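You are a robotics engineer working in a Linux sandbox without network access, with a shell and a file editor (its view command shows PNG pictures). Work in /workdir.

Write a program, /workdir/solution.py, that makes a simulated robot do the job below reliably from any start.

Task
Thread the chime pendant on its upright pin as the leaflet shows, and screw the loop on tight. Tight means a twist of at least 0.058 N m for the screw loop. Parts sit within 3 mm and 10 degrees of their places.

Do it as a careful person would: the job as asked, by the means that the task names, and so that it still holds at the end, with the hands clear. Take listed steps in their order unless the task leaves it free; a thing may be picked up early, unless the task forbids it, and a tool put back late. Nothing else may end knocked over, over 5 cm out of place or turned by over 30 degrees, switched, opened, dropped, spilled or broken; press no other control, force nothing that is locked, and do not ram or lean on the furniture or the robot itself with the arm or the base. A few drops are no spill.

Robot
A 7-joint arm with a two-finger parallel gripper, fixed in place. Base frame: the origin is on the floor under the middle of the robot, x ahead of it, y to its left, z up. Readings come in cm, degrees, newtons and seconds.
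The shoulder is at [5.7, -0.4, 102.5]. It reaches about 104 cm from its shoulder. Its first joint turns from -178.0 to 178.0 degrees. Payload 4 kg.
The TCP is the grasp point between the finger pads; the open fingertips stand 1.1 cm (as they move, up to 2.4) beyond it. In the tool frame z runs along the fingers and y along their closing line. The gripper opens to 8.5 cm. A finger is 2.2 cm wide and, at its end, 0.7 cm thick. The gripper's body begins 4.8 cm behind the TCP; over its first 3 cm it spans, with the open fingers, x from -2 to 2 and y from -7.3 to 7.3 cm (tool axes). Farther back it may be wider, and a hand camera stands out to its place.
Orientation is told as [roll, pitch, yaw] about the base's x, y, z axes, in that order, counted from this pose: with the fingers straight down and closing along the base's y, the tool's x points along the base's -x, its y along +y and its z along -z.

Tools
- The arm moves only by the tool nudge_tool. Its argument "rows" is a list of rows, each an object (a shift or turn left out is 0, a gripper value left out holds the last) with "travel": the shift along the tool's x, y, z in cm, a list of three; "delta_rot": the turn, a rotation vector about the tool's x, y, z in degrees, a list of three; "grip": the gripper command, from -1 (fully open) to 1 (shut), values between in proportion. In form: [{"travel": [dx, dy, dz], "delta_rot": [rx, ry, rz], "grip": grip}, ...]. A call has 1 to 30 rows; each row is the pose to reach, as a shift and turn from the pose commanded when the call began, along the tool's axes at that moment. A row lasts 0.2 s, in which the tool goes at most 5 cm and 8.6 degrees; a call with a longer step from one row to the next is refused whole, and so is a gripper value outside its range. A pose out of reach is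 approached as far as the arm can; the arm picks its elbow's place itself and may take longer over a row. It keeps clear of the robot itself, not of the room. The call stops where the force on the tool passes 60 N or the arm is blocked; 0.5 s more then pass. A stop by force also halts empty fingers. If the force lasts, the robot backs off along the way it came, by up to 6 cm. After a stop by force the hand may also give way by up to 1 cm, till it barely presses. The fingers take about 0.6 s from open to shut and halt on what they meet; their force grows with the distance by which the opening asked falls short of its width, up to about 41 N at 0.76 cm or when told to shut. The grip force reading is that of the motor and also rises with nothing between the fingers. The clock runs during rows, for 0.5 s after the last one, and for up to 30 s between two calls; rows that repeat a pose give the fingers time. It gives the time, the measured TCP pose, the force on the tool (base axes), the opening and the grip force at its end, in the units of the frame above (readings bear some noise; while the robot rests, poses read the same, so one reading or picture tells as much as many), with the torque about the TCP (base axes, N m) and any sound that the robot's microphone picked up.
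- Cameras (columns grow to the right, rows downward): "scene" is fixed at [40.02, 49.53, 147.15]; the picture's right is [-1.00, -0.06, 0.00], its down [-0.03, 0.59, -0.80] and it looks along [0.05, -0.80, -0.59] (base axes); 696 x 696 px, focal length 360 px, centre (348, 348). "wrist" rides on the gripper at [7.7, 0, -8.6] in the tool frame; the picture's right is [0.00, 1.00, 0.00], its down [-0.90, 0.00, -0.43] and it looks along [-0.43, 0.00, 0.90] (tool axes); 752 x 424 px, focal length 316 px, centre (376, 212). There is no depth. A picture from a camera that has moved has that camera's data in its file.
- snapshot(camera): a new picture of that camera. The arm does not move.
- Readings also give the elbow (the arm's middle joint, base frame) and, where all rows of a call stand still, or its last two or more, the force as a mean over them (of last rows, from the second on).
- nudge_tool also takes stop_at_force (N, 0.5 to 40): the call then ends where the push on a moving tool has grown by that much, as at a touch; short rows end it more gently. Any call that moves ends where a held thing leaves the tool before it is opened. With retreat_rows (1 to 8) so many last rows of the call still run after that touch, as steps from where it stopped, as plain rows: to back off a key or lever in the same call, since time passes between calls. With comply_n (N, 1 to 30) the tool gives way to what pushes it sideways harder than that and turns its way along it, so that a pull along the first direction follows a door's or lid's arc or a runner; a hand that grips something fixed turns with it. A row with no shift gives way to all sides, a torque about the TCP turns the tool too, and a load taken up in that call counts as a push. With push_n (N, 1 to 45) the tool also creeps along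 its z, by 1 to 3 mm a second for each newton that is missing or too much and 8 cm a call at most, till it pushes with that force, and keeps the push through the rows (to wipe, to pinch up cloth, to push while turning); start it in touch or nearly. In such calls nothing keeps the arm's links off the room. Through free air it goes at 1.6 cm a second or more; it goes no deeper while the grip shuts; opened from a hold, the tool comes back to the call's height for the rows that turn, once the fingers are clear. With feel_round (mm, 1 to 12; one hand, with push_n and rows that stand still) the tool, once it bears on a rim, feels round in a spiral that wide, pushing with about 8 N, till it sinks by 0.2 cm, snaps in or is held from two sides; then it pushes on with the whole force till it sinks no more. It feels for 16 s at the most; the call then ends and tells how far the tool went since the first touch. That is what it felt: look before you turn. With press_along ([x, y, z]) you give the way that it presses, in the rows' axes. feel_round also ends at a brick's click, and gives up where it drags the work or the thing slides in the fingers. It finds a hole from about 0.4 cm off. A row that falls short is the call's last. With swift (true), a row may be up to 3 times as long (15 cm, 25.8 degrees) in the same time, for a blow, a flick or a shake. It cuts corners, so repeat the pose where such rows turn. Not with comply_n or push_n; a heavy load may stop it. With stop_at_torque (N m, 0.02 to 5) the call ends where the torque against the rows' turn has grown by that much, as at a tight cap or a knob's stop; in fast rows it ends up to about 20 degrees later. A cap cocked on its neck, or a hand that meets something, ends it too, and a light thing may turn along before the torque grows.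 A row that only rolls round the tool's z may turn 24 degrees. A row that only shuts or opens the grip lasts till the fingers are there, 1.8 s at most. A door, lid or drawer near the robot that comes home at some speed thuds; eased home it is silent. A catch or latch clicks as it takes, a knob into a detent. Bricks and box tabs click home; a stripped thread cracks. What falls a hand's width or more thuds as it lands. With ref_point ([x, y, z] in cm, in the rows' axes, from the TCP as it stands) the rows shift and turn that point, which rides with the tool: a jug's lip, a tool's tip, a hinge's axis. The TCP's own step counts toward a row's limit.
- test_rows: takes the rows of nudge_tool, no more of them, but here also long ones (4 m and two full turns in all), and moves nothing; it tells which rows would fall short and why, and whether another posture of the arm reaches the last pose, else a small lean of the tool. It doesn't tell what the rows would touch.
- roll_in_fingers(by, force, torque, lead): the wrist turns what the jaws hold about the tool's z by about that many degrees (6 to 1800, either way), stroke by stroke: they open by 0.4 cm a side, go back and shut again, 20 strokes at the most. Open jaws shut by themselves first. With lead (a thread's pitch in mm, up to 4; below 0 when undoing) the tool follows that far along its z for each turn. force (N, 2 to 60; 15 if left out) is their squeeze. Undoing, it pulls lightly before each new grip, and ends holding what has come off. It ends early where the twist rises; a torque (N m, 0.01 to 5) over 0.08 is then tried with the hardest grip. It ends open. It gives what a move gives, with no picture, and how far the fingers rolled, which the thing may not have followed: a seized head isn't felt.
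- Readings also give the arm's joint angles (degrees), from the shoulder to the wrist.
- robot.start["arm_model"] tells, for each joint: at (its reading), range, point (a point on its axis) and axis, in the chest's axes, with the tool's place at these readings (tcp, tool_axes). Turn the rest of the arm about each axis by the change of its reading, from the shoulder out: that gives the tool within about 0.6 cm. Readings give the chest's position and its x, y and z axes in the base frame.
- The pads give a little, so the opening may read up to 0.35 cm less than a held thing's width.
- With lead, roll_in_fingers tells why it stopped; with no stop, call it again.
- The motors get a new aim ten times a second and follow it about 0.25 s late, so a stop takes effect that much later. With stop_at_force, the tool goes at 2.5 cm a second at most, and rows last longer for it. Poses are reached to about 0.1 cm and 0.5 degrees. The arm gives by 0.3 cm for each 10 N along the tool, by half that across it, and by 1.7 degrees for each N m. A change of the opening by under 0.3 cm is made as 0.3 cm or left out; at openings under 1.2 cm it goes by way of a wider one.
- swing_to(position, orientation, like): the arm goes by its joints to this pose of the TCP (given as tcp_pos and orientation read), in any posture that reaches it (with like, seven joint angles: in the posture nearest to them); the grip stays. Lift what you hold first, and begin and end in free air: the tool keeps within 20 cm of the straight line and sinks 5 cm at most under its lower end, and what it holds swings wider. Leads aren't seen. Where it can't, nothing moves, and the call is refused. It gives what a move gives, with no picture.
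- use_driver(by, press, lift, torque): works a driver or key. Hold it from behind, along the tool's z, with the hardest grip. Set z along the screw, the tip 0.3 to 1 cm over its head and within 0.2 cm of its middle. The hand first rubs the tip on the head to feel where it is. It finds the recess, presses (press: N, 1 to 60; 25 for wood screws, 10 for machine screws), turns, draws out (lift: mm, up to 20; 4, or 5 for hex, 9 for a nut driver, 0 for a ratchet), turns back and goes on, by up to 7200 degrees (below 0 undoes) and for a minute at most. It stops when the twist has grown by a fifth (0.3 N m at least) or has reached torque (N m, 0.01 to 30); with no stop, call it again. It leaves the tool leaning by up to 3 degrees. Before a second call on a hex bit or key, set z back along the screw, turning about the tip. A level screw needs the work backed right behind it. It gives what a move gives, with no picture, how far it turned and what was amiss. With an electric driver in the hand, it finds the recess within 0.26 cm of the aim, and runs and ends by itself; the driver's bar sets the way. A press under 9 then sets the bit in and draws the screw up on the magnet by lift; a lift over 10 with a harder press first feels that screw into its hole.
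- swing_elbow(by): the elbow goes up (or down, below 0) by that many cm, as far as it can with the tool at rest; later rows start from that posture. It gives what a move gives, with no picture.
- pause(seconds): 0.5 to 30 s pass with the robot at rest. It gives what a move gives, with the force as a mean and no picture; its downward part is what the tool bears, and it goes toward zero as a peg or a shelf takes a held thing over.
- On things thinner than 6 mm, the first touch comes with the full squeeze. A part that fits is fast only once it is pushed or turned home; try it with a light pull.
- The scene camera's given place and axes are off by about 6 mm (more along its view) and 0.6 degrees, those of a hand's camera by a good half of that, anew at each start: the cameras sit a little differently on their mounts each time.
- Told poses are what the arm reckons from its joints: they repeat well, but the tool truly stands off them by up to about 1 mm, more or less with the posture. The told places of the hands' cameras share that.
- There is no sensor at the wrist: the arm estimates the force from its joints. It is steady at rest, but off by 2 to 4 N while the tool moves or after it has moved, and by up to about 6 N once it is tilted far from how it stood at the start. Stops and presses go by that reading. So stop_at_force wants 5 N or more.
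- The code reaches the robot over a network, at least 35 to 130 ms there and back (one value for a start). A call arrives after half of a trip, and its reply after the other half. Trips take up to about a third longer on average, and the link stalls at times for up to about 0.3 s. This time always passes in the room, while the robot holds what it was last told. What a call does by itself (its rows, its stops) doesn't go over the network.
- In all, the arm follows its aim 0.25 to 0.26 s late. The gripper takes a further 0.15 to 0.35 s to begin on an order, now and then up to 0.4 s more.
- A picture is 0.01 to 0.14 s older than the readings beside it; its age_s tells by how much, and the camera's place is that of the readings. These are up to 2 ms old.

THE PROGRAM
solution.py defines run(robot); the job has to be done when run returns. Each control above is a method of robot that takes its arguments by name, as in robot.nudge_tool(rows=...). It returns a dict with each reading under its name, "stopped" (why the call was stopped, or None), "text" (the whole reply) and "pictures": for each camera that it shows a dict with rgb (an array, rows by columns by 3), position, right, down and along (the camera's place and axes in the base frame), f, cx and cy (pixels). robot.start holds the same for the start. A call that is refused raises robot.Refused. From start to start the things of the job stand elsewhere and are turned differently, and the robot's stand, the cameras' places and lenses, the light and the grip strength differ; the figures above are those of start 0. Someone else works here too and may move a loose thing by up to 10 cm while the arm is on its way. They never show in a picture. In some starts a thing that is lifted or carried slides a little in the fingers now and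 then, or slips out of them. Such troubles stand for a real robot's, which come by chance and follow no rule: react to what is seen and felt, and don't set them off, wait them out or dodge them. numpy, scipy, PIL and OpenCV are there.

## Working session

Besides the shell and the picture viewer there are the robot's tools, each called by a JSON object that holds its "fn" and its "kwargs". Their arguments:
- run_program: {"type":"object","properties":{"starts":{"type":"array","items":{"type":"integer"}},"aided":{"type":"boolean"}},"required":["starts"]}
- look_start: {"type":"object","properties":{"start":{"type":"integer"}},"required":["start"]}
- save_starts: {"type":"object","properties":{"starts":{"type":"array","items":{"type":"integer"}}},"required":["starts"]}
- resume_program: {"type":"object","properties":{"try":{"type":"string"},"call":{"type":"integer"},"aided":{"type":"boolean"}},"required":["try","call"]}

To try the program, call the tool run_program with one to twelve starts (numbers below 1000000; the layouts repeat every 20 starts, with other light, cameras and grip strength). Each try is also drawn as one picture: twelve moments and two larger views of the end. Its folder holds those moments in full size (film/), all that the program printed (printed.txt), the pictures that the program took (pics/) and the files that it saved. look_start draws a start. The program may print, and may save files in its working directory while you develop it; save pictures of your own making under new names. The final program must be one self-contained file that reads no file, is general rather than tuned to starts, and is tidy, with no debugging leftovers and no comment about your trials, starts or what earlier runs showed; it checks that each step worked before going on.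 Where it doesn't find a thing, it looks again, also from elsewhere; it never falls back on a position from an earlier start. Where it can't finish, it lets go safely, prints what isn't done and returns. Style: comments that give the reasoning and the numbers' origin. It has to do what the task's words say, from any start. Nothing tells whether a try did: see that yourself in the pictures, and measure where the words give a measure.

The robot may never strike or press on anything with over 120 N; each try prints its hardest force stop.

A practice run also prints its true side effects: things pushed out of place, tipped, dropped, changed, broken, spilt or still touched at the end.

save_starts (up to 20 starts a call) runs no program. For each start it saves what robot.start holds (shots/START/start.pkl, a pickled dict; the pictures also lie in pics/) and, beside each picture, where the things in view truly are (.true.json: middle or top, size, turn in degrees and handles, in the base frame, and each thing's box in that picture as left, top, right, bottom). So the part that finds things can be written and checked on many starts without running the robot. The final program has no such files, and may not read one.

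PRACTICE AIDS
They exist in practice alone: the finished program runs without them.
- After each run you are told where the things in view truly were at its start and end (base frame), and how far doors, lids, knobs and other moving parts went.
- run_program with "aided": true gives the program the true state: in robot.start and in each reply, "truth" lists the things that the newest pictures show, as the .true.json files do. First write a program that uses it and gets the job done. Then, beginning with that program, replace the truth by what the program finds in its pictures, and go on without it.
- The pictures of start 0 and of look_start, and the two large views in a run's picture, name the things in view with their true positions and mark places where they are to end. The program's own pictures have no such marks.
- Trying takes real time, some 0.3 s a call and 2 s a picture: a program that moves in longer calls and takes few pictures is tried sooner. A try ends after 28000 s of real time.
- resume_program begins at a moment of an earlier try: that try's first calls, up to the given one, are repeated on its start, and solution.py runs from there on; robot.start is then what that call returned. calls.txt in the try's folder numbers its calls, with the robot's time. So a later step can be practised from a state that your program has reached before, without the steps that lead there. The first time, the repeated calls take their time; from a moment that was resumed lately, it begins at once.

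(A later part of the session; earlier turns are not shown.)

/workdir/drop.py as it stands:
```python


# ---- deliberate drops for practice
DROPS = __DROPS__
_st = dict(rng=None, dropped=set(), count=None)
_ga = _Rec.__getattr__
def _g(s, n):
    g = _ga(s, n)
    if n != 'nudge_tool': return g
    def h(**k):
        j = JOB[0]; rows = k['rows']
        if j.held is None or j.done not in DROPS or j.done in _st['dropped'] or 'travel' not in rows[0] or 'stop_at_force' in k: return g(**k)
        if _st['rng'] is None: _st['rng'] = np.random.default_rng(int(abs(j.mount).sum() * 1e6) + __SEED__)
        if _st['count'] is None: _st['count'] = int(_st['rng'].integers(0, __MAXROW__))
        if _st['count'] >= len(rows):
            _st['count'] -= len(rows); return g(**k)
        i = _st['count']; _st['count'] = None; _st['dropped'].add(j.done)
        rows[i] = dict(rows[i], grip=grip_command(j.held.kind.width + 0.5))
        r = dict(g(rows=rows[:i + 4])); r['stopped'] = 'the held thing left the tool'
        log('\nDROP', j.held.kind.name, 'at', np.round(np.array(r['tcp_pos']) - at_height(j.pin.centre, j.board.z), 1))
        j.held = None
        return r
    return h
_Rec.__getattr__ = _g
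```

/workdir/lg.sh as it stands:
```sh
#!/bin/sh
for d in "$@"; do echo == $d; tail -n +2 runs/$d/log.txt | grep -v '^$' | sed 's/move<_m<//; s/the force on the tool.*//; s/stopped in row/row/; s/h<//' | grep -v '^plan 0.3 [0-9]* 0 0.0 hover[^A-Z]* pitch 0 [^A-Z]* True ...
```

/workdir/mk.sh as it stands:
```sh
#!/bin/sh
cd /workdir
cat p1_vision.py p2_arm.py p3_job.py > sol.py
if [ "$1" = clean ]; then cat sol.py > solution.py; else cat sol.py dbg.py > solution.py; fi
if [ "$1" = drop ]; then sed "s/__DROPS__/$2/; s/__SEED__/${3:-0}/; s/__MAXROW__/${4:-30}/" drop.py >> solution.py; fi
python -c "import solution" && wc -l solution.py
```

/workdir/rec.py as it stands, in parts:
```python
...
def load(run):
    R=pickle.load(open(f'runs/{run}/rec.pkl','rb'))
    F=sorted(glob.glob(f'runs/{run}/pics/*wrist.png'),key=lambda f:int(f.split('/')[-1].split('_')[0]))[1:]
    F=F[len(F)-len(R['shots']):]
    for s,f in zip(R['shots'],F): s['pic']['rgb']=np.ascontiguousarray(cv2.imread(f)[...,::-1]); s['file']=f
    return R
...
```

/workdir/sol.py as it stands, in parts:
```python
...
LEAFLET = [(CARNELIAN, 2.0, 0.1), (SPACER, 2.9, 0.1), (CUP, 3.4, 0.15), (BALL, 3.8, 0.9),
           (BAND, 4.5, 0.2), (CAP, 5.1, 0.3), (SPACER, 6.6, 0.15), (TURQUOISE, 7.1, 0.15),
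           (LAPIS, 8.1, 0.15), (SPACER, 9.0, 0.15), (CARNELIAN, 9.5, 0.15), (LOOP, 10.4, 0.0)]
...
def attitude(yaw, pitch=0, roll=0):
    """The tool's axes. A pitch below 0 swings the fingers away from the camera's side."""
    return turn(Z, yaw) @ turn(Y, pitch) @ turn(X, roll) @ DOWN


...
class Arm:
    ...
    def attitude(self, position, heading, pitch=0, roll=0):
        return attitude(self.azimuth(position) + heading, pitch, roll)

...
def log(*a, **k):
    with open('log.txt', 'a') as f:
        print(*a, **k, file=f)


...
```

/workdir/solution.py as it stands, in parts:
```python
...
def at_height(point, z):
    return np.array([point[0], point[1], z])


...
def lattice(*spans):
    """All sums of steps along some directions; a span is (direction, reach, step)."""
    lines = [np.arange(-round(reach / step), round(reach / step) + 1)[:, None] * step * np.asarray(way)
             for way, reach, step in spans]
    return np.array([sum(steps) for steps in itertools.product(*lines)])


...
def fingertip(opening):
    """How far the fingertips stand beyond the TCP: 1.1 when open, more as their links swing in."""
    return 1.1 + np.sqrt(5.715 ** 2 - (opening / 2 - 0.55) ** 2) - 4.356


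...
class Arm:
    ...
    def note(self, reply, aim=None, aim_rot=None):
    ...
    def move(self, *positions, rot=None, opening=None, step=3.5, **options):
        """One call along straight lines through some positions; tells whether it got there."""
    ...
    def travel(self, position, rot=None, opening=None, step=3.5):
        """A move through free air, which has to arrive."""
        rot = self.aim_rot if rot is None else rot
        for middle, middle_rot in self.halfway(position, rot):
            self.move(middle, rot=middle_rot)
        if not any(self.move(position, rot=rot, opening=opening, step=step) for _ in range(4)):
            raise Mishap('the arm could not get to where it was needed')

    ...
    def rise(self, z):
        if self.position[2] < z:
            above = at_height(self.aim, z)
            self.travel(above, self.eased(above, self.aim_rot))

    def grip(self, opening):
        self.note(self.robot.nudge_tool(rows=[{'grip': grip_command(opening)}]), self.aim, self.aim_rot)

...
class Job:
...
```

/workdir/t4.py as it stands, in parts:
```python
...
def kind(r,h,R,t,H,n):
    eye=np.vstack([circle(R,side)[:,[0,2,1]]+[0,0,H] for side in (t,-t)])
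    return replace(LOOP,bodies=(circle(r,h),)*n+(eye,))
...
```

{"fn": "run_program", "kwargs": {"starts": [54,55,56,57,58,59], "aided": true}}

```text
start 54: the program ran to its end; ended at 1022 s after 596 calls; force stops 0; side effects: none; picture: runs/034_start54/film.png
truly, at the start (base frame, cm): carnelian bead middle [45.0, 3.0, 92.3], turned -90.0 degrees; fluted spacer middle [45.0, -13.0, 92.1], turned -90.0 degrees; pierced dome middle [54.5, 5.0, 92.6], turned -90.0 degrees; chime ball middle [45.0, 13.5, 92.6], turned -90.0 degrees; gilt band middle [54.5, 13.5, 92.3], turned -90.0 degrees; pierced dome middle [54.5, -15.0, 92.6], turned -90.0 degrees; lapis bead middle [45.0, 8.2, 92.3], turned -90.0 degrees; carnelian bead middle [56.7, -23.5, 92.3], turned -90.0 degrees; screw loop middle [44.3, -5.0, 93.0], turned -90.0 degrees; pendant pin middle [50.5, -5.0, 96.8], turned -90.0 degrees; medium doming die middle [71.0, 22.0, 92.6], turned -90.0 degrees; bead board middle [50.5, -5.0, 91.4], turned -90.0 degrees; pendant leaflet middle [69.5, -4.2, 102.0], turned -90.0 degrees; medium ball punch middle [71.0, 41.6, 95.5], turned -90.0 degrees; small ball punch middle [71.0, 46.8, 95.3], turned -90.0 degrees
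truly, at the end (base frame, cm): fluted spacer middle [50.5, -5.1, 100.4], turned -25.0 degrees; pierced dome middle [50.5, -5.0, 95.3], turned -32.0 degrees; chime ball middle [50.6, -5.0, 95.7], turned -46.0 degrees; gilt band middle [50.5, -5.0, 96.2], turned -43.0 degrees; pierced dome middle [50.5, -5.1, 97.0], turned -10.0 degrees; fluted spacer middle [50.4, -5.0, 94.3], turned 1.0 degrees; turquoise bead middle [50.5, -5.1, 98.8], turned -6.0 degrees; lapis bead middle [50.5, -5.1, 99.7], turned -48.0 degrees; fluted spacer middle [50.5, -5.1, 98.0], turned 122.0 degrees; carnelian bead middle [50.5, -5.1, 101.1], turned -49.0 degrees; screw loop middle [50.5, -5.0, 102.7], turned 85.0 degrees; bead board middle [50.5, -5.0, 91.4], turned -90.0 degrees; pendant leaflet middle [69.5, -4.2, 102.0], turned -90.0 degrees; medium doming die middle [71.0, 22.0, 92.6], turned -90.0 degrees; chain-nose pliers handle middle [88.6, 0.5, 90.4], turned to 0.0 degrees (shut 0.0, open 28.0); blued steel bar middle [88.6, 5.9, 90.7], turned 89.0 degrees
truly, parts that move: chain-nose pliers handle turns from 0 (shut) to 28 (open) degrees: 0 at the start, 0 to 0 on the way, 0 at the end
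Step 7, fluted spacer: it slipped out of the fingers.
Step 7, fluted spacer: the fingers did not close on its width.
Step 7, fluted spacer: it has to be set down for a better grip.
Step 7, fluted spacer: it slipped out of the fingers.
Step 12, screw loop: broken off.
The pendant is threaded and its loop is tight.

start 55: the program ran to its end; ended at 737 s after 415 calls; force stops 0; side effects: none; picture: runs/034_start55/film.png
truly, at the start (base frame, cm): carnelian bead middle [55.0, -2.0, 92.3], turned -90.0 degrees; fluted spacer middle [55.0, -18.0, 92.1], turned -90.0 degrees; pierced dome middle [64.5, 0.0, 92.6], turned -90.0 degrees; chime ball middle [55.0, 8.5, 92.6], turned -90.0 degrees; gilt band middle [64.5, 8.5, 92.3], turned -90.0 degrees; pierced dome middle [64.5, -20.0, 92.6], turned -90.0 degrees; fluted spacer middle [55.0, -23.2, 92.1], turned -90.0 degrees; turquoise bead middle [60.9, -28.5, 92.4], turned -90.0 degrees; lapis bead middle [55.0, 3.2, 92.3], turned -90.0 degrees; fluted spacer middle [55.0, -28.5, 92.1], turned -90.0 degrees; carnelian bead middle [66.7, -28.5, 92.3], turned -90.0 degrees; screw loop middle [54.3, -10.0, 93.0], turned -90.0 degrees; pendant pin middle [60.5, -10.0, 96.8], turned -90.0 degrees; bead board middle [60.5, -10.0, 91.4], turned -90.0 degrees; pendant leaflet middle [79.5, -9.2, 102.0], turned -90.0 degrees
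truly, at the end (base frame, cm): pierced dome middle [60.5, -10.0, 95.3], turned -33.0 degrees; chime ball middle [60.6, -10.0, 95.7], turned -46.0 degrees; gilt band middle [60.6, -10.0, 96.2], turned -41.0 degrees; pierced dome middle [60.6, -10.0, 97.0], turned -15.0 degrees; fluted spacer middle [60.6, -10.0, 100.4], turned -21.0 degrees; turquoise bead middle [60.5, -10.0, 98.8], turned -11.0 degrees; lapis bead middle [60.6, -10.0, 99.7], turned -48.0 degrees; fluted spacer middle [60.5, -10.0, 98.0], turned -6.0 degrees; carnelian bead middle [60.6, -10.0, 101.1], turned -25.0 degrees; screw loop middle [60.5, -10.0, 102.7], turned -19.0 degrees; bead board middle [60.5, -10.0, 91.4], turned -90.0 degrees; pendant leaflet middle [79.5, -9.2, 102.0], turned -90.0 degrees; medium doming die middle [81.0, 17.0, 92.6], turned -90.0 degrees; chain-nose pliers handle middle [98.6, -4.5, 90.4], turned to 0.0 degrees (shut 0.0, open 28.0); parts dish middle [80.5, -43.0, 90.9], turned -90.0 degrees; blued steel bar middle [98.6, 0.9, 90.7], turned 89.0 degrees
truly, parts that move: chain-nose pliers handle turns from 0 (shut) to 28 (open) degrees: 0 at the start, 0 to 0 on the way, 0 at the end
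Step 12, screw loop: broken off.
The pendant is threaded and its loop is tight.

start 56: the program ran to its end; ended at 772 s after 418 calls; force stops 0; side effects: none; picture: runs/034_start56/film.png
truly, at the start (base frame, cm): carnelian bead middle [45.0, -2.0, 92.3], turned -90.0 degrees; fluted spacer middle [45.0, -18.0, 92.1], turned -90.0 degrees; pierced dome middle [54.5, 0.0, 92.6], turned -90.0 degrees; chime ball middle [45.0, 8.5, 92.6], turned -90.0 degrees; gilt band middle [54.5, 8.5, 92.3], turned -90.0 degrees; pierced dome middle [54.5, -20.0, 92.6], turned -90.0 degrees; turquoise bead middle [50.9, -28.5, 92.4], turned -90.0 degrees; lapis bead middle [45.0, 3.2, 92.3], turned -90.0 degrees; fluted spacer middle [45.0, -28.5, 92.1], turned -90.0 degrees; carnelian bead middle [56.7, -28.5, 92.3], turned -90.0 degrees; screw loop middle [44.3, -10.0, 93.0], turned -90.0 degrees; pendant pin middle [50.5, -10.0, 96.8], turned -90.0 degrees; medium doming die middle [71.0, 17.0, 92.6], turned -90.0 degrees; bead board middle [50.5, -10.0, 91.4], turned -90.0 degrees; medium ball punch middle [71.0, 36.6, 95.5], turned -90.0 degrees; pendant leaflet middle [69.5, -9.2, 102.0], turned -90.0 degrees
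truly, at the end (base frame, cm): carnelian bead middle [50.4, -10.0, 93.6], turned -21.0 degrees; fluted spacer middle [50.5, -10.0, 94.3], turned -11.0 degrees; pierced dome middle [50.5, -10.0, 95.3], turned -35.0 degrees; chime ball middle [50.5, -10.0, 95.7], turned -47.0 degrees; gilt band middle [50.5, -10.0, 96.2], turned -43.0 degrees; pierced dome middle [50.5, -10.0, 97.0], turned -11.0 degrees; fluted spacer middle [50.5, -10.0, 98.0], turned -2.0 degrees; turquoise bead middle [50.5, -10.0, 98.8], turned -5.0 degrees; lapis bead middle [50.5, -10.0, 99.7], turned -47.0 degrees; fluted spacer middle [50.5, -10.0, 100.4], turned -9.0 degrees; carnelian bead middle [50.5, -10.0, 101.1], turned -19.0 degrees; screw loop middle [50.5, -10.0, 102.7], turned 47.0 degrees; bead board middle [50.5, -10.0, 91.4], turned -90.0 degrees; pendant leaflet middle [69.5, -9.2, 102.0], turned -90.0 degrees; binding wire spool middle [71.0, -32.5, 92.5], turned -90.0 degrees; medium doming die middle [71.0, 17.0, 92.6], turned -90.0 degrees
Step 12, screw loop: broken off.
The pendant is threaded and its loop is tight.

start 57: the program ran to its end; ended at 835 s after 488 calls; force stops 0; side effects: none; picture: runs/034_start57/film.png
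truly, at the start (base frame, cm): carnelian bead middle [45.0, 3.0, 92.3], turned -90.0 degrees; fluted spacer middle [45.0, -13.0, 92.1], turned -90.0 degrees; pierced dome middle [54.5, 5.0, 92.6], turned -90.0 degrees; chime ball middle [45.0, 13.5, 92.6], turned -90.0 degrees; gilt band middle [54.5, 13.5, 92.3], turned -90.0 degrees; pierced dome middle [54.5, -15.0, 92.6], turned -90.0 degrees; fluted spacer middle [45.0, -18.2, 92.1], turned -90.0 degrees; turquoise bead middle [50.9, -23.5, 92.4], turned -90.0 degrees; lapis bead middle [45.0, 8.2, 92.3], turned -90.0 degrees; fluted spacer middle [45.0, -23.5, 92.1], turned -90.0 degrees; carnelian bead middle [56.7, -23.5, 92.3], turned -90.0 degrees; screw loop middle [44.3, -5.0, 93.0], turned -90.0 degrees; pendant pin middle [50.5, -5.0, 96.8], turned -90.0 degrees; bead board middle [50.5, -5.0, 91.4], turned -90.0 degrees; binding wire spool middle [71.0, -27.5, 92.5], turned -90.0 degrees; pendant leaflet middle [69.5, -4.2, 102.0], turned -90.0 degrees
truly, at the end (base frame, cm): carnelian bead middle [50.5, -5.1, 93.6], turned -35.0 degrees; fluted spacer middle [50.6, -5.0, 94.3], turned -85.0 degrees; pierced dome middle [50.6, -5.0, 95.3], turned -33.0 degrees; chime ball middle [50.4, -5.0, 95.7], turned -40.0 degrees; gilt band middle [50.6, -4.9, 96.2], turned -43.0 degrees; pierced dome middle [50.5, -5.0, 97.0], turned -13.0 degrees; fluted spacer middle [50.5, -5.0, 98.0], turned -1.0 degrees; turquoise bead middle [50.6, -5.0, 98.8], turned -3.0 degrees; lapis bead middle [50.6, -5.0, 99.7], turned -46.0 degrees; fluted spacer middle [50.6, -5.0, 100.4], turned -6.0 degrees; carnelian bead middle [50.6, -5.0, 101.1], turned -14.0 degrees; screw loop middle [50.5, -5.0, 102.7], turned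 121.0 degrees; bead board middle [50.5, -5.0, 91.4], turned -90.0 degrees; pendant leaflet middle [69.5, -4.2, 102.0], turned -90.0 degrees; medium doming die middle [71.0, 22.0, 92.6], turned -90.0 degrees; chain-nose pliers handle middle [88.6, 0.5, 90.4], turned to 0.0 degrees (shut 0.0, open 28.0)
truly, parts that move: chain-nose pliers handle turns from 0 (shut) to 28 (open) degrees: 0 at the start, 0 to 0 on the way, 0 at the end
Step 2, fluted spacer: it moved in the fingers.
Step 2, fluted spacer: it is not where it was.
Step 12, screw loop: broken off.
The pendant is threaded and its loop is tight.

start 58: the program ran to its end; ended at 457 s after 295 calls; force stops 0; side effects: none; picture: runs/034_start58/film.png
truly, at the start (base frame, cm): carnelian bead middle [55.0, -2.0, 92.3], turned -90.0 degrees; fluted spacer middle [55.0, -18.0, 92.1], turned -90.0 degrees; pierced dome middle [64.5, 0.0, 92.6], turned -90.0 degrees; chime ball middle [55.0, 8.5, 92.6], turned -90.0 degrees; gilt band middle [64.5, 8.5, 92.3], turned -90.0 degrees; pierced dome middle [64.5, -20.0, 92.6], turned -90.0 degrees; fluted spacer middle [55.0, -23.2, 92.1], turned -90.0 degrees; turquoise bead middle [60.9, -28.5, 92.4], turned -90.0 degrees; lapis bead middle [55.0, 3.2, 92.3], turned -90.0 degrees; fluted spacer middle [55.0, -28.5, 92.1], turned -90.0 degrees; screw loop middle [54.3, -10.0, 93.0], turned -90.0 degrees; pendant pin middle [60.5, -10.0, 96.8], turned -90.0 degrees; bead board middle [60.5, -10.0, 91.4], turned -90.0 degrees
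truly, at the end (base frame, cm): fluted spacer middle [60.5, -10.1, 94.3], turned -9.0 degrees; pierced dome middle [60.5, -10.0, 95.3], turned -30.0 degrees; chime ball middle [60.5, -10.0, 95.7], turned -44.0 degrees; gilt band middle [60.5, -10.0, 96.2], turned -39.0 degrees; pierced dome middle [60.5, -10.0, 97.0], turned -13.0 degrees; fluted spacer middle [60.5, -10.1, 98.0], turned -4.0 degrees; turquoise bead middle [60.4, -10.0, 98.8], turned -13.0 degrees; lapis bead middle [60.5, -10.0, 99.7], turned -34.0 degrees; fluted spacer middle [69.8, -10.6, 90.2], turned 14.0 degrees; screw loop middle [54.3, -10.0, 93.0], turned -90.0 degrees; pendant pin middle [60.5, -10.0, 96.8], turned -90.0 degrees; pendant leaflet middle [79.5, -9.2, 102.0], turned -90.0 degrees; bead board middle [60.5, -10.0, 91.4], turned -90.0 degrees; medium doming die middle [81.0, 17.0, 92.6], turned -90.0 degrees; blued steel bar middle [98.6, 0.8, 90.7], turned 89.0 degrees; parts dish middle [80.5, -43.0, 90.9], turned -90.0 degrees
Step 10, fluted spacer: it slipped out of the fingers.
Stopped: the fluted spacer lies where the fingers can not take it. Not done: fluted spacer, carnelian bead, screw loop

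start 59: the program ran to its end; ended at 1042 s after 581 calls; force stops 0; side effects: none; picture: runs/034_start59/film.png
truly, at the start (base frame, cm): carnelian bead middle [55.0, -2.0, 92.3], turned -90.0 degrees; fluted spacer middle [55.0, -18.0, 92.1], turned -90.0 degrees; pierced dome middle [64.5, 0.0, 92.6], turned -90.0 degrees; gilt band middle [64.5, 8.5, 92.3], turned -90.0 degrees; pierced dome middle [64.5, -20.0, 92.6], turned -90.0 degrees; fluted spacer middle [55.0, -23.2, 92.1], turned -90.0 degrees; carnelian bead middle [66.7, -28.5, 92.3], turned -90.0 degrees; screw loop middle [54.3, -10.0, 93.0], turned -90.0 degrees; pendant pin middle [60.5, -10.0, 96.8], turned -90.0 degrees; bead board middle [60.5, -10.0, 91.4], turned -90.0 degrees
truly, at the end (base frame, cm): pierced dome middle [60.5, -10.0, 95.3], turned -31.0 degrees; chime ball middle [60.5, -10.0, 95.7], turned -44.0 degrees; gilt band middle [60.6, -10.0, 96.2], turned -39.0 degrees; pierced dome middle [60.5, -10.0, 97.0], turned -11.0 degrees; fluted spacer middle [55.0, -23.2, 92.1], turned -90.0 degrees; turquoise bead middle [60.9, -28.5, 92.4], turned -90.0 degrees; lapis bead middle [55.0, 3.2, 92.3], turned -90.0 degrees; fluted spacer middle [57.7, -13.4, 91.4], turned 43.0 degrees; carnelian bead middle [66.7, -28.5, 92.3], turned -90.0 degrees; screw loop middle [54.3, -10.0, 93.0], turned -90.0 degrees; pendant pin middle [60.5, -10.0, 96.8], turned -90.0 degrees; bead board middle [60.5, -10.0, 91.4], turned -90.0 degrees; pendant leaflet middle [79.5, -9.2, 102.0], turned -90.0 degrees; binding wire spool middle [81.0, -32.5, 92.5], turned -90.0 degrees; silver ring middle [79.3, -41.3, 90.6], turned -90.0 degrees; silver ring middle [78.5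, -43.7, 90.6], turned -90.0 degrees
truly, parts that move: spark button slides from 0 (shut) to 5 (open) mm: -0 at the start, -0 to -0 on the way, -0 at the end
Step 7, fluted spacer: it slipped out of the fingers.
Step 7, fluted spacer: it had to be pushed away from the block.
Step 7, fluted spacer: it had to be pushed away from the block.
Step 7, fluted spacer: it had to be pushed away from the block.
Step 7, fluted spacer: it had to be pushed away from the block.
Step 7, fluted spacer: it had to be pushed away from the block.
Step 7, fluted spacer: it had to be pushed away from the block.
Step 7, fluted spacer: it had to be pushed away from the block.
Step 7, fluted spacer: it had to be pushed away from the block.
Step 7, fluted spacer: it had to be pushed away from the block.
Step 7, fluted spacer: it had to be pushed away from the block.
Step 7, fluted spacer: it had to be pushed away from the block.
Stopped: the fluted spacer could not be brought to its place. Not done: fluted spacer, turquoise bead, lapis bead, fluted spacer, carnelian bead, screw loop
```

```bash
cd /workdir; cat > u18.py <<'E'
import os,pickle,re,numpy as np
from sol import attitude,LEAFLET
np.set_printoptions(suppress=True,precision=2)
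n=0
for run in sorted(os.listdir('runs')):
    if run<'017' or not os.path.exists(f'runs/{run}/rec.pkl') or not os.path.exists(f'runs/{run}/log.txt'): continue
    R=pickle.load(open(f'runs/{run}/rec.pkl','rb')); C=R['calls']; n+=1
    for i,(nm,where,k,r) in enumerate(C):
        st=r.get('stopped') or ''
        if 'left the tool' in st and ('thread' in where or 'put_down' in where or 'slide_down' in where) and 'grip<' not in where and not any('grip' in x for x in k.get('rows',[])[0:] ):
            step=[s['step'] for s in R['shots'] if s['call']<=i][-1]
            g=[c[3] for c in C[:i] if c[1].replace('h<','').startswith('grip<pick')][-1]
            print(run,i+1,step,LEAFLET[step][0].name[-10:],where.replace('move<_m<','').replace('h<','')[:34],'dt',round(r['t']-g['t'],1),'z',r['tcp_pos'][2],'F',round(g['grip_force']),g['width'])
print(n)
E
python u18.py
```

```text
018_start12 116 4 gilt band travel<carry<thread<add dt 5.8 z 109.28 F 17 4.52
020_start17 225 1 ted spacer travel<approaccarry<_c<put_down<re dt 16.6 z 110.43 F 40 0.36
021_start17 167 1 ted spacer travel<lift<put_down<recover<add dt 4.0 z 95.16 F 44 0.88
022_start12 85 2 dome (cup) travel<rise<approaccarry<thread<ad dt 6.1 z 106.38 F 20 4.07
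022_start12 121 2 dome (cup) travel<approaccarry<put_down<recov dt 15.7 z 98.92 F 20 4.03
022_start3 176 6 ted spacer travel<lift<thread<add dt 1.5 z 95.58 F 17 1.39
022_start35 109 3 chime ball travel<approaccarry<thread<add dt 9.5 z 106.84 F 20 1.55
024_start42 107 3 chime ball travel<thread<add<_a dt 4.9 z 97.72 F 16 1.57
025_start16 81 2 dome (cup) travel<rise<withdraw<lift<thread<a dt 2.7 z 97.8 F 18 4.08
025_start42 91 2 dome (cup) feel<slide_down<_s<add<_a dt 14.6 z 102.67 F 17 4.06
025_start43 130 4 gilt band travel<lift<thread<add<_a dt 1.5 z 95.58 F 17 4.52
026_start16 62 1 ted spacer travel<approaccarry<thread<add<_a dt 8.2 z 106.39 F 17 1.41
026_start43 85 2 dome (cup) travel<thread<add<_a dt 4.3 z 97.88 F 17 4.08
027_start46 66 2 dome (cup) travel<rise<approaccarry<thread<ad dt 5.7 z 106.49 F 16 4.08
027_start47 155 2 dome (cup) travel<lift<thread<add dt 1.4 z 96.31 F 16 4.07
027_start47 335 5 dome (cap) travel<rise<approaccarry<thread<ad dt 5.3 z 106.5 F 16 4.07
027_start47 443 6 ted spacer travel<approaccarry<thread<add dt 7.3 z 106.37 F 19 1.36
029_start47 268 2 dome (cup) travel<settle<thread<_t<add dt 10.1 z 105.96 F 17 4.07
029_start47 346 2 dome (cup) travel<rise<approaccarry<thread<_t dt 6.1 z 106.57 F 17 4.07
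029_start49 233 1 ted spacer travel<lift<put_down<recover<add dt 3.0 z 96.43 F 41 1.0
030_start105 200 6 ted spacer travel<approaccarry<thread<add dt 8.2 z 106.32 F 21 1.41
030_start108 89 2 dome (cup) travel<approaccarry<put_down<recov dt 11.6 z 109.28 F 17 4.1
033_start51 379 5 dome (cap) travel<lift<put_down<recover<add dt 1.5 z 94.96 F 18 4.05
033_start51 414 5 dome (cap) travel<lift<put_down<recover<add dt 1.6 z 94.97 F 17 4.05
033_start52 411 6 ted spacer travel<approaccarry<thread<add dt 8.6 z 106.3 F 21 1.35
033_start53 378 4 gilt band travel<lift<thread<add dt 1.6 z 94.7 F 20 4.52
034_start54 184 6 ted spacer travel<rise<approaccarry<thread<ad dt 6.4 z 106.49 F 18 1.37
034_start54 280 6 ted spacer travel<rise<withdraw<lift<thread<a dt 2.7 z 97.93 F 18 1.37
034_start58 257 9 ted spacer travel<approaccarry<thread<add<_a dt 10.1 z 106.54 F 21 1.37
034_start59 183 6 ted spacer travel<approaccarry<thread<add<_a dt 9.3 z 106.3 F 18 1.37
67
```

```bash
cd /workdir; ./lg.sh 034_start59 | grep -v short | grep -v ^seat | tail -n +8 | cut -c1-150 | head -24; ./lg.sh 034_start58 | tail -5 | cut -c1-200;  ./lg.sh 034_start57 | head -8 | cut -c1-200; grep -h -A1 BARE runs/034*/log.txt | grep eye
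```

```text
plan 0.3 20 0 0.0 0.0 hover luted spacer [-0.03  0.02] 1.89 grip [-0.03 -0.03  2.19] 1.54 1.37 18   stop 183 travel<approaccarry<thread<add<_a [60.51,
MISHAP 183 it slipped out of the fingers
found fluted spacer [ 61.2  -12.94  91.41] 0 [0. 0. 1.] 1.5
sweep [ 0.23 17.    0.    0.    0.3   1.  ] 
MISHAP 229 it had to be pushed away from the block
found fluted spacer [ 61.71 -12.81  91.41] 0 [0. 0. 1.] 1.53
sweep [ -0.14  14.    33.   -12.     0.7   -1.  ] 
MISHAP 259 it had to be pushed away from the block
found fluted spacer [ 61.16 -12.79  91.41] 0 [0. 0. 1.] 1.52
sweep [-0.08  7.   33.    0.    0.9  -1.  ] 
MISHAP 301 it had to be pushed away from the block
found fluted spacer [ 60.85 -12.75  91.41] 0 [0. 0. 1.] 1.46
sweep [-0.08  7.   33.    0.    0.9  -1.  ] 
MISHAP 341 it had to be pushed away from the block
found fluted spacer [ 60.32 -12.79  91.41] 0 [0. 0. 1.] 1.47
sweep [-0.08  7.   33.    0.    0.9  -1.  ] 
MISHAP 383 it had to be pushed away from the block
found fluted spacer [ 59.59 -12.78  91.41] 0 [0. 0. 1.] 1.45
sweep [-0.08  7.   33.    0.    0.9  -1.  ] 
MISHAP 421 it had to be pushed away from the block
found fluted spacer [ 59.22 -12.7   91.41] 0 [0. 0. 1.] 1.47
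sweep [-0.07  7.   33.    0.    1.   -1.  ] 
MISHAP 460 it had to be pushed away from the block
found fluted spacer [ 58.71 -12.72  91.41] 0 [0. 0. 1.] 1.57
seat [0.   0.   0.44] 0 0.1 False
seat [0.   0.   0.95] 0 -0.3 False
seat [0.   0.   2.51] 0 0.2 False
seat [0.   0.   0.84] 0 -0.24 False
found fluted spacer [ 69.81 -10.7   90.37] 0 [0. 0. 1.] 1.58
== 034_start57
plan 0.3 20 0 0.0 0.0 hover rnelian bead [ 0.02 -0.03] 1.73 grip [ 0.   -0.02  2.06] 1.26 1.3 19 slide 0.00 pitch 0 tip [ 0.01 -0.04  0.  ] 1.17 slide 0.00 slide -0.04 seat [ 0.    0.   -0.03] 0 1.56 
plan 0.3 20 0 0.0 0.0 hover luted spacer [-0.    0.02] 1.78 grip [0.02 0.02 2.24] 1.55 1.4 17 slide -0.12 
MISHAP 62 it moved in the fingers
found fluted spacer [49.43  9.98 91.41] 0 [0. 0. 1.] 1.6
plan 0.3 80 0 0.0 0.08 hover luted spacer [ 0.27 -0.21] 0.16 
MISHAP 86 it is not where it was
found fluted spacer [47.18  4.45 91.41] 0 [0. 0. 1.] 1.66
eye None
eye None
eye None
eye None
```

```bash
cd /workdir; cat > u19.py <<'E'
import os,pickle,re,numpy as np
from sol import attitude,LEAFLET
np.set_printoptions(suppress=True,precision=2,linewidth=220)
cnt={}; ev=[]
for run in sorted(os.listdir('runs')):
    if run<'017' or not os.path.exists(f'runs/{run}/rec.pkl') or not os.path.exists(f'runs/{run}/log.txt'): continue
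    R=pickle.load(open(f'runs/{run}/rec.pkl','rb')); C=R['calls']
    if not any(c[3].get('truth') for c in C[:30]): continue
    i=0
    while i<len(C):
        nm,where,k,r=C[i]; where=where.replace('h<','')
        if where.startswith('grip<pick') and r['grip_force']>8 and r['width']>1.1:
            step=[s['step'] for s in R['shots'] if s['call']<=i][-1]; kind=LEAFLET[step][0]; key=kind.name.split(' (')[0]
            tr=[]; j=i
            while j<len(C):
                n2,w2,k2,r2=C[j]; w2=w2.replace('h<','')
                if j>i and (w2.startswith('grip<release') or 'feel' in w2 or n2=='roll_in_fingers' or any('grip' in x for x in k2.get('rows',[]))): break
                if n2=='nudge_tool':
                    p=np.array(r2['tcp_pos']); M=attitude(*r2['orientation'][::-1])
                    T=[(t['centre']-p)@M for t in r2.get('truth') or [] if t['name']==key]
                    T=[t for t in T if np.linalg.norm(t-[0,0,2])<1.5]
                    lost='left the tool' in (r2['stopped'] or '')
                    tr.append((r2['t']-r['t'],min(T,key=np.linalg.norm) if T else None,lost,r2['grip_force']))
                    if lost: break
                j+=1
            good=[t for t in tr if t[1] is not None]
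            if len(tr)>2 or tr[-1][2]:
                cnt[step]=cnt.get(step,0)+1
                d=[t[1]-good[0][1] for t in good] if good else []
                if tr[-1][2] or (d and max(np.linalg.norm(x) for x in d)>0.2):
                    print(run,i+1,step,kind.name[-8:],' '.join(f"{t[0]:.0f}s:"+('LOST' if t[2] else '-' if t[1] is None else ','.join(f'{x:.1f}' for x in (t[1]-good[0][1])[[0,2]])) for t in tr[1:9]))
            i=j
        i+=1
print(cnt)
E
python u19.py
```

```text
018_start12 112 4 ilt band 2s:-0.0,-0.0 4s:0.0,0.0 6s:LOST
018_start9 132 4 ilt band 2s:-0.0,-0.0 4s:0.0,0.3 6s:-0.1,0.3 8s:-0.0,0.3 10s:-0.1,0.3 12s:-0.1,0.3 16s:-0.1,0.2
018_start9 208 8 pis bead 2s:-0.0,-0.0 4s:0.0,-0.0 7s:-0.1,-0.0 8s:-0.1,-0.0 10s:-0.1,0.1 11s:-0.1,0.0 13s:-0.1,0.0 14s:-0.1,-0.0
021_start17 115 1 d spacer 2s:-0.0,0.0 3s:-0.0,0.1 4s:-0.0,0.1 6s:0.0,0.2
022_start12 80 2 me (cup) 2s:0.0,0.1 3s:0.0,0.1 5s:0.0,0.1 6s:LOST
022_start12 114 2 me (cup) 2s:0.1,0.0 3s:0.1,0.1 5s:0.0,0.0 10s:0.0,0.1 14s:0.0,0.1 16s:LOST
022_start28 131 4 ilt band 2s:-0.0,0.1 3s:-0.0,0.1 5s:-0.0,0.1 7s:0.0,0.0 9s:0.0,0.0 11s:-0.0,0.1 13s:0.0,0.1
022_start28 179 6 d spacer 2s:0.1,0.0 3s:-0.0,0.1 5s:0.0,0.0 6s:0.1,0.0 10s:0.1,-0.0 11s:0.1,0.0 12s:0.1,0.0
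022_start28 203 7 ise bead 2s:-0.0,-0.0 3s:0.0,0.0 5s:0.0,0.0 7s:0.1,0.0 10s:0.0,-0.0 12s:0.0,-0.0
022_start3 174 6 d spacer 2s:LOST
022_start30 125 4 ilt band 2s:0.0,0.1 3s:0.0,0.1 5s:-0.1,0.0 7s:-0.0,0.1 9s:0.0,0.5 11s:0.0,0.5 13s:0.0,0.4 15s:-0.0,0.5
022_start30 308 8 pis bead 2s:-0.0,0.1 3s:0.0,0.1 5s:0.1,-0.0 6s:0.0,0.2 9s:0.0,0.2 10s:0.1,0.2 12s:0.1,0.2 14s:0.0,0.3
022_start35 103 3 ime ball 2s:-0.1,0.0 3s:0.0,0.0 5s:-0.0,-0.0 7s:-0.0,0.0 10s:LOST
023_start43 146 5 me (cap) 2s:0.0,0.1 3s:0.0,-0.0 4s:-0.0,0.0 6s:-0.1,0.1 10s:-0.0,-0.0 12s:0.1,0.0 13s:0.1,-0.0 14s:0.1,0.0
023_start43 200 7 ise bead 2s:0.0,-0.0 3s:-0.1,-0.1 5s:-0.1,0.0 7s:-0.0,-0.0 10s:0.1,-0.0 12s:0.1,-0.0 13s:0.0,-0.0 14s:0.1,-0.1
023_start43 273 10 ian bead 2s:-0.0,0.1 3s:-0.1,0.0 5s:-0.0,-0.0 7s:-0.1,0.1 10s:0.0,0.2 11s:-0.0,0.2 13s:-0.0,0.3 16s:0.0,0.2
023_start44 290 11 rew loop 2s:-0.0,0.1 3s:-0.0,0.0 4s:0.0,0.3 9s:0.1,0.3 11s:0.1,0.4 13s:0.1,0.4 15s:0.1,0.4
024_start16 77 2 me (cup) 2s:-0.0,0.1 3s:0.0,0.1 4s:0.0,-0.0 6s:0.0,0.0 9s:-0.0,0.2 10s:-0.0,0.3 13s:0.1,0.3 15s:0.0,0.2
024_start17 158 4 ilt band 2s:0.0,-0.0 3s:0.0,-0.1 5s:0.0,-0.0 7s:0.0,0.2 9s:0.0,0.1 11s:0.0,0.2 14s:0.0,0.1 15s:0.0,0.2
024_start42 57 1 d spacer 2s:-0.0,0.0 3s:0.0,0.0 4s:-0.0,0.2 6s:0.0,0.2 10s:0.0,0.2 11s:-0.0,0.2 12s:-0.0,0.2 14s:-0.0,0.2
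024_start42 103 3 ime ball 2s:0.1,-0.0 3s:0.0,-0.0 5s:LOST
024_start43 157 4 ilt band 2s:0.0,0.1 3s:0.1,0.1 5s:0.0,0.0 7s:0.1,0.1 9s:0.1,0.0 11s:0.1,0.1
024_start43 199 5 me (cap) 2s:0.0,-0.0 3s:0.0,0.0 4s:0.0,0.1 6s:-0.0,0.1 9s:0.1,0.0 11s:0.0,0.1
025_start16 78 2 me (cup) 2s:0.0,0.0 3s:LOST
025_start43 79 2 me (cup) 2s:-0.0,0.1 3s:0.0,0.0 4s:-0.0,-0.0 6s:-0.0,0.0 9s:0.1,0.0 11s:0.0,0.0 12s:0.0,0.0 14s:0.0,-0.0
025_start43 128 4 ilt band 2s:LOST
025_start43 154 4 ilt band 2s:0.1,0.0 3s:0.1,0.1 5s:0.1,0.3 7s:0.1,0.4 9s:0.2,0.3 11s:0.2,0.4 14s:0.1,0.4 16s:0.1,0.3
026_start16 56 1 d spacer 2s:-0.0,0.0 3s:-0.0,0.0 4s:-0.0,0.1 6s:-0.0,0.1 8s:LOST
026_start17 81 2 me (cup) 2s:-0.0,0.0 3s:0.0,0.1 4s:0.0,0.0 6s:0.1,0.0 9s:0.0,0.0 10s:0.2,0.0
026_start42 160 4 ilt band 2s:0.1,0.5 4s:0.1,0.5 6s:0.0,0.5 8s:0.1,0.5
026_start43 81 2 me (cup) 2s:-0.0,0.1 3s:0.0,0.0 4s:LOST
026_start43 184 4 ilt band 2s:0.0,-0.0 4s:0.0,-0.0 7s:0.1,0.1 9s:0.1,0.1
027_start46 61 2 me (cup) 2s:-0.0,0.0 3s:0.0,-0.0 4s:0.0,0.0 6s:LOST
027_start46 315 5 me (cap) 2s:-0.0,-0.0 3s:-0.0,0.0 5s:-0.0,0.0 8s:0.1,-0.0 11s:0.1,0.0 13s:0.1,0.0
027_start47 153 2 me (cup) 1s:LOST
027_start47 330 5 me (cap) 2s:0.0,0.1 3s:-0.0,0.0 4s:0.0,0.0 5s:LOST
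027_start47 437 6 d spacer 2s:-0.1,-0.0 3s:-0.1,0.0 4s:-0.0,-0.0 6s:-0.0,-0.0 7s:LOST
028_start46 104 0 ian bead 2s:0.0,-0.0 3s:0.0,-0.0 5s:-0.0,0.0 8s:0.2,-0.1 12s:0.2,-0.1 13s:0.2,0.0 14s:0.2,-0.0 16s:0.2,-0.0
029_start47 260 2 me (cup) 2s:0.0,-0.0 3s:0.0,0.0 4s:-0.0,0.0 6s:-0.1,-0.0 9s:-0.0,0.1 10s:LOST
029_start47 341 2 me (cup) 2s:-0.0,-0.0 3s:-0.1,-0.0 4s:-0.0,0.0 6s:LOST
033_start50 191 2 me (cup) 2s:-0.0,0.0 3s:0.0,0.0 5s:-0.1,-0.0 10s:-0.0,0.2 12s:-0.0,0.1
033_start51 377 5 me (cap) 2s:LOST
033_start51 412 5 me (cap) 2s:LOST
033_start52 257 4 ilt band 2s:-0.1,0.0 3s:-0.0,0.1 4s:-0.1,0.0 6s:-0.0,0.5 8s:0.0,0.5 10s:-0.1,0.6 13s:-0.0,0.5 14s:-0.0,0.5
033_start52 351 5 me (cap) 2s:-0.0,-0.0 3s:-0.0,0.0 4s:-0.0,0.1 6s:-0.0,0.1 10s:-0.1,0.1 14s:-0.0,0.1 17s:-0.1,0.1 18s:-0.1,0.2
033_start52 405 6 d spacer 2s:0.0,0.1 3s:0.1,0.1 5s:-0.0,0.1 7s:-0.0,0.0 9s:LOST
033_start53 376 4 ilt band 2s:LOST
033_start53 686 8 pis bead 2s:0.1,0.0 3s:0.1,0.0 5s:0.0,-0.0 9s:0.1,0.0 13s:0.2,-0.0 15s:0.2,-0.1
034_start54 179 6 d spacer 2s:0.0,0.1 3s:0.0,0.1 5s:0.0,0.1 6s:LOST
034_start54 277 6 d spacer 2s:-0.0,0.1 3s:LOST
034_start57 54 1 d spacer 2s:0.0,0.1 3s:0.0,0.1 4s:-0.0,0.1 6s:0.0,0.0 9s:0.0,0.2 10s:0.0,0.2 12s:0.1,0.1 15s:-0.0,0.1
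034_start58 251 9 d spacer 2s:0.0,0.1 3s:0.0,0.0 5s:0.0,0.1 7s:0.0,-0.0 10s:LOST
034_start59 177 6 d spacer 2s:0.0,0.0 3s:0.0,0.1 5s:0.0,0.0 7s:0.0,0.0 9s:LOST
{0: 78, 1: 70, 2: 68, 3: 60, 4: 73, 5: 50, 6: 48, 7: 37, 8: 41, 9: 36, 10: 33, 11: 29}
```

```bash
cd /workdir; ./mk.sh; cat >> solution.py <<'E'


def run2(robot):
    job = Job(robot); arm = job.arm
    arm.grip(3); arm.rise(112)
    arm.note(robot.swing_to(position=[42, 0, 120], orientation=[0, 0, 25], like=[0, 10, 0, 80, 0, 90, -155]))
    spot = np.array([60.0, 3.5, 91.2])
    for pitch, roll in ((0, 0), (14, 0), (21, 0), (0, 15), (0, 33), (0, -33), (7, 33)):
        rot = attitude(60, pitch, roll)
        ends = (lattice((X, 1.1, 1.1), (Y, 0.8, 0.8)) + fingertip(0) * Z) @ rot.T
        p = spot - fingertip(0) * rot[:, 2]; p[2] = 91.2 - ends[:, 2].min()
        arm.travel(at_height(p, 108), rot, 0.3); arm.travel(p + 0.6 * Z)
        out = []
        for k in range(2):
            arm.move(p - 0.7 * Z, rot=rot, step=0.1, stop_at_force=6)
            r = robot.pause(seconds=0.5); out.append((round(r['tcp_pos'][2] - p[2], 2), r['force'][2], r['width']))
            arm.travel(p + 0.5 * Z, rot)
        print(pitch, roll, out)
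        arm.travel(at_height(p, 108))
_run = run2
E
```

```text
1429 solution.py
```

{"fn": "resume_program", "kwargs": {"try": "034_start59", "call": 184, "aided": true}}

```text
start 59: the program crashed; ended at 339 s after 43 calls; force stops 0; side effects: none; picture: runs/035_start59/film.png
truly, at the start (base frame, cm): carnelian bead middle [55.0, -2.0, 92.3], turned -90.0 degrees; fluted spacer middle [55.0, -18.0, 92.1], turned -90.0 degrees; pierced dome middle [64.5, 0.0, 92.6], turned -90.0 degrees; gilt band middle [64.5, 8.5, 92.3], turned -90.0 degrees; pierced dome middle [64.5, -20.0, 92.6], turned -90.0 degrees; fluted spacer middle [55.0, -23.2, 92.1], turned -90.0 degrees; carnelian bead middle [66.7, -28.5, 92.3], turned -90.0 degrees; screw loop middle [54.3, -10.0, 93.0], turned -90.0 degrees; pendant pin middle [60.5, -10.0, 96.8], turned -90.0 degrees; bead board middle [60.5, -10.0, 91.4], turned -90.0 degrees
truly, at the end (base frame, cm): pierced dome middle [60.5, -10.0, 95.3], turned -31.0 degrees; gilt band middle [60.6, -10.0, 96.2], turned -39.0 degrees; pierced dome middle [60.5, -10.0, 97.0], turned -11.0 degrees; lapis bead middle [55.0, 3.2, 92.3], turned -90.0 degrees; bead board middle [60.5, -10.0, 91.4], turned -90.0 degrees; pendant leaflet middle [79.5, -9.2, 102.0], turned -90.0 degrees; medium doming die middle [81.0, 17.0, 92.6], turned -90.0 degrees; medium ball punch middle [81.0, 36.6, 95.5], turned -90.0 degrees; binding wire spool middle [81.0, -32.5, 92.5], turned -90.0 degrees
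truly, parts that move: spark button slides from 0 (shut) to 5 (open) mm: -0 at the start, -0 to -0 on the way, -0 at the end
0 0 [(np.float64(-0.06), 0.9, 0.32), (np.float64(-0.08), 1.2, 0.22)]
14 0 [(np.float64(-0.09), -0.6, 0.22), (np.float64(-0.08), 1.2, 0.22)]
21 0 [(np.float64(-0.07), 0.3, 0.32), (np.float64(-0.08), 1.2, 0.14)]
0 15 [(np.float64(-0.13), 0.2, 0.22), (np.float64(-0.14), 0.0, 0.22)]
Traceback (most recent call last):
  File "solution.py", line 1426, in run
    try: _run(rec)
         ~~~~^^^^^
  File "solution.py", line 1441, in run2
    arm.travel(at_height(p, 108), rot, 0.3); arm.travel(p + 0.6 * Z)
    ~~~~~~~~~~^^^^^^^^^^^^^^^^^^^^^^^^^^^^^
  File "solution.py", line 747, in travel
    raise Mishap('the arm could not get to where it was needed')
<run_path>.Mishap: the arm could not get to where it was needed
```

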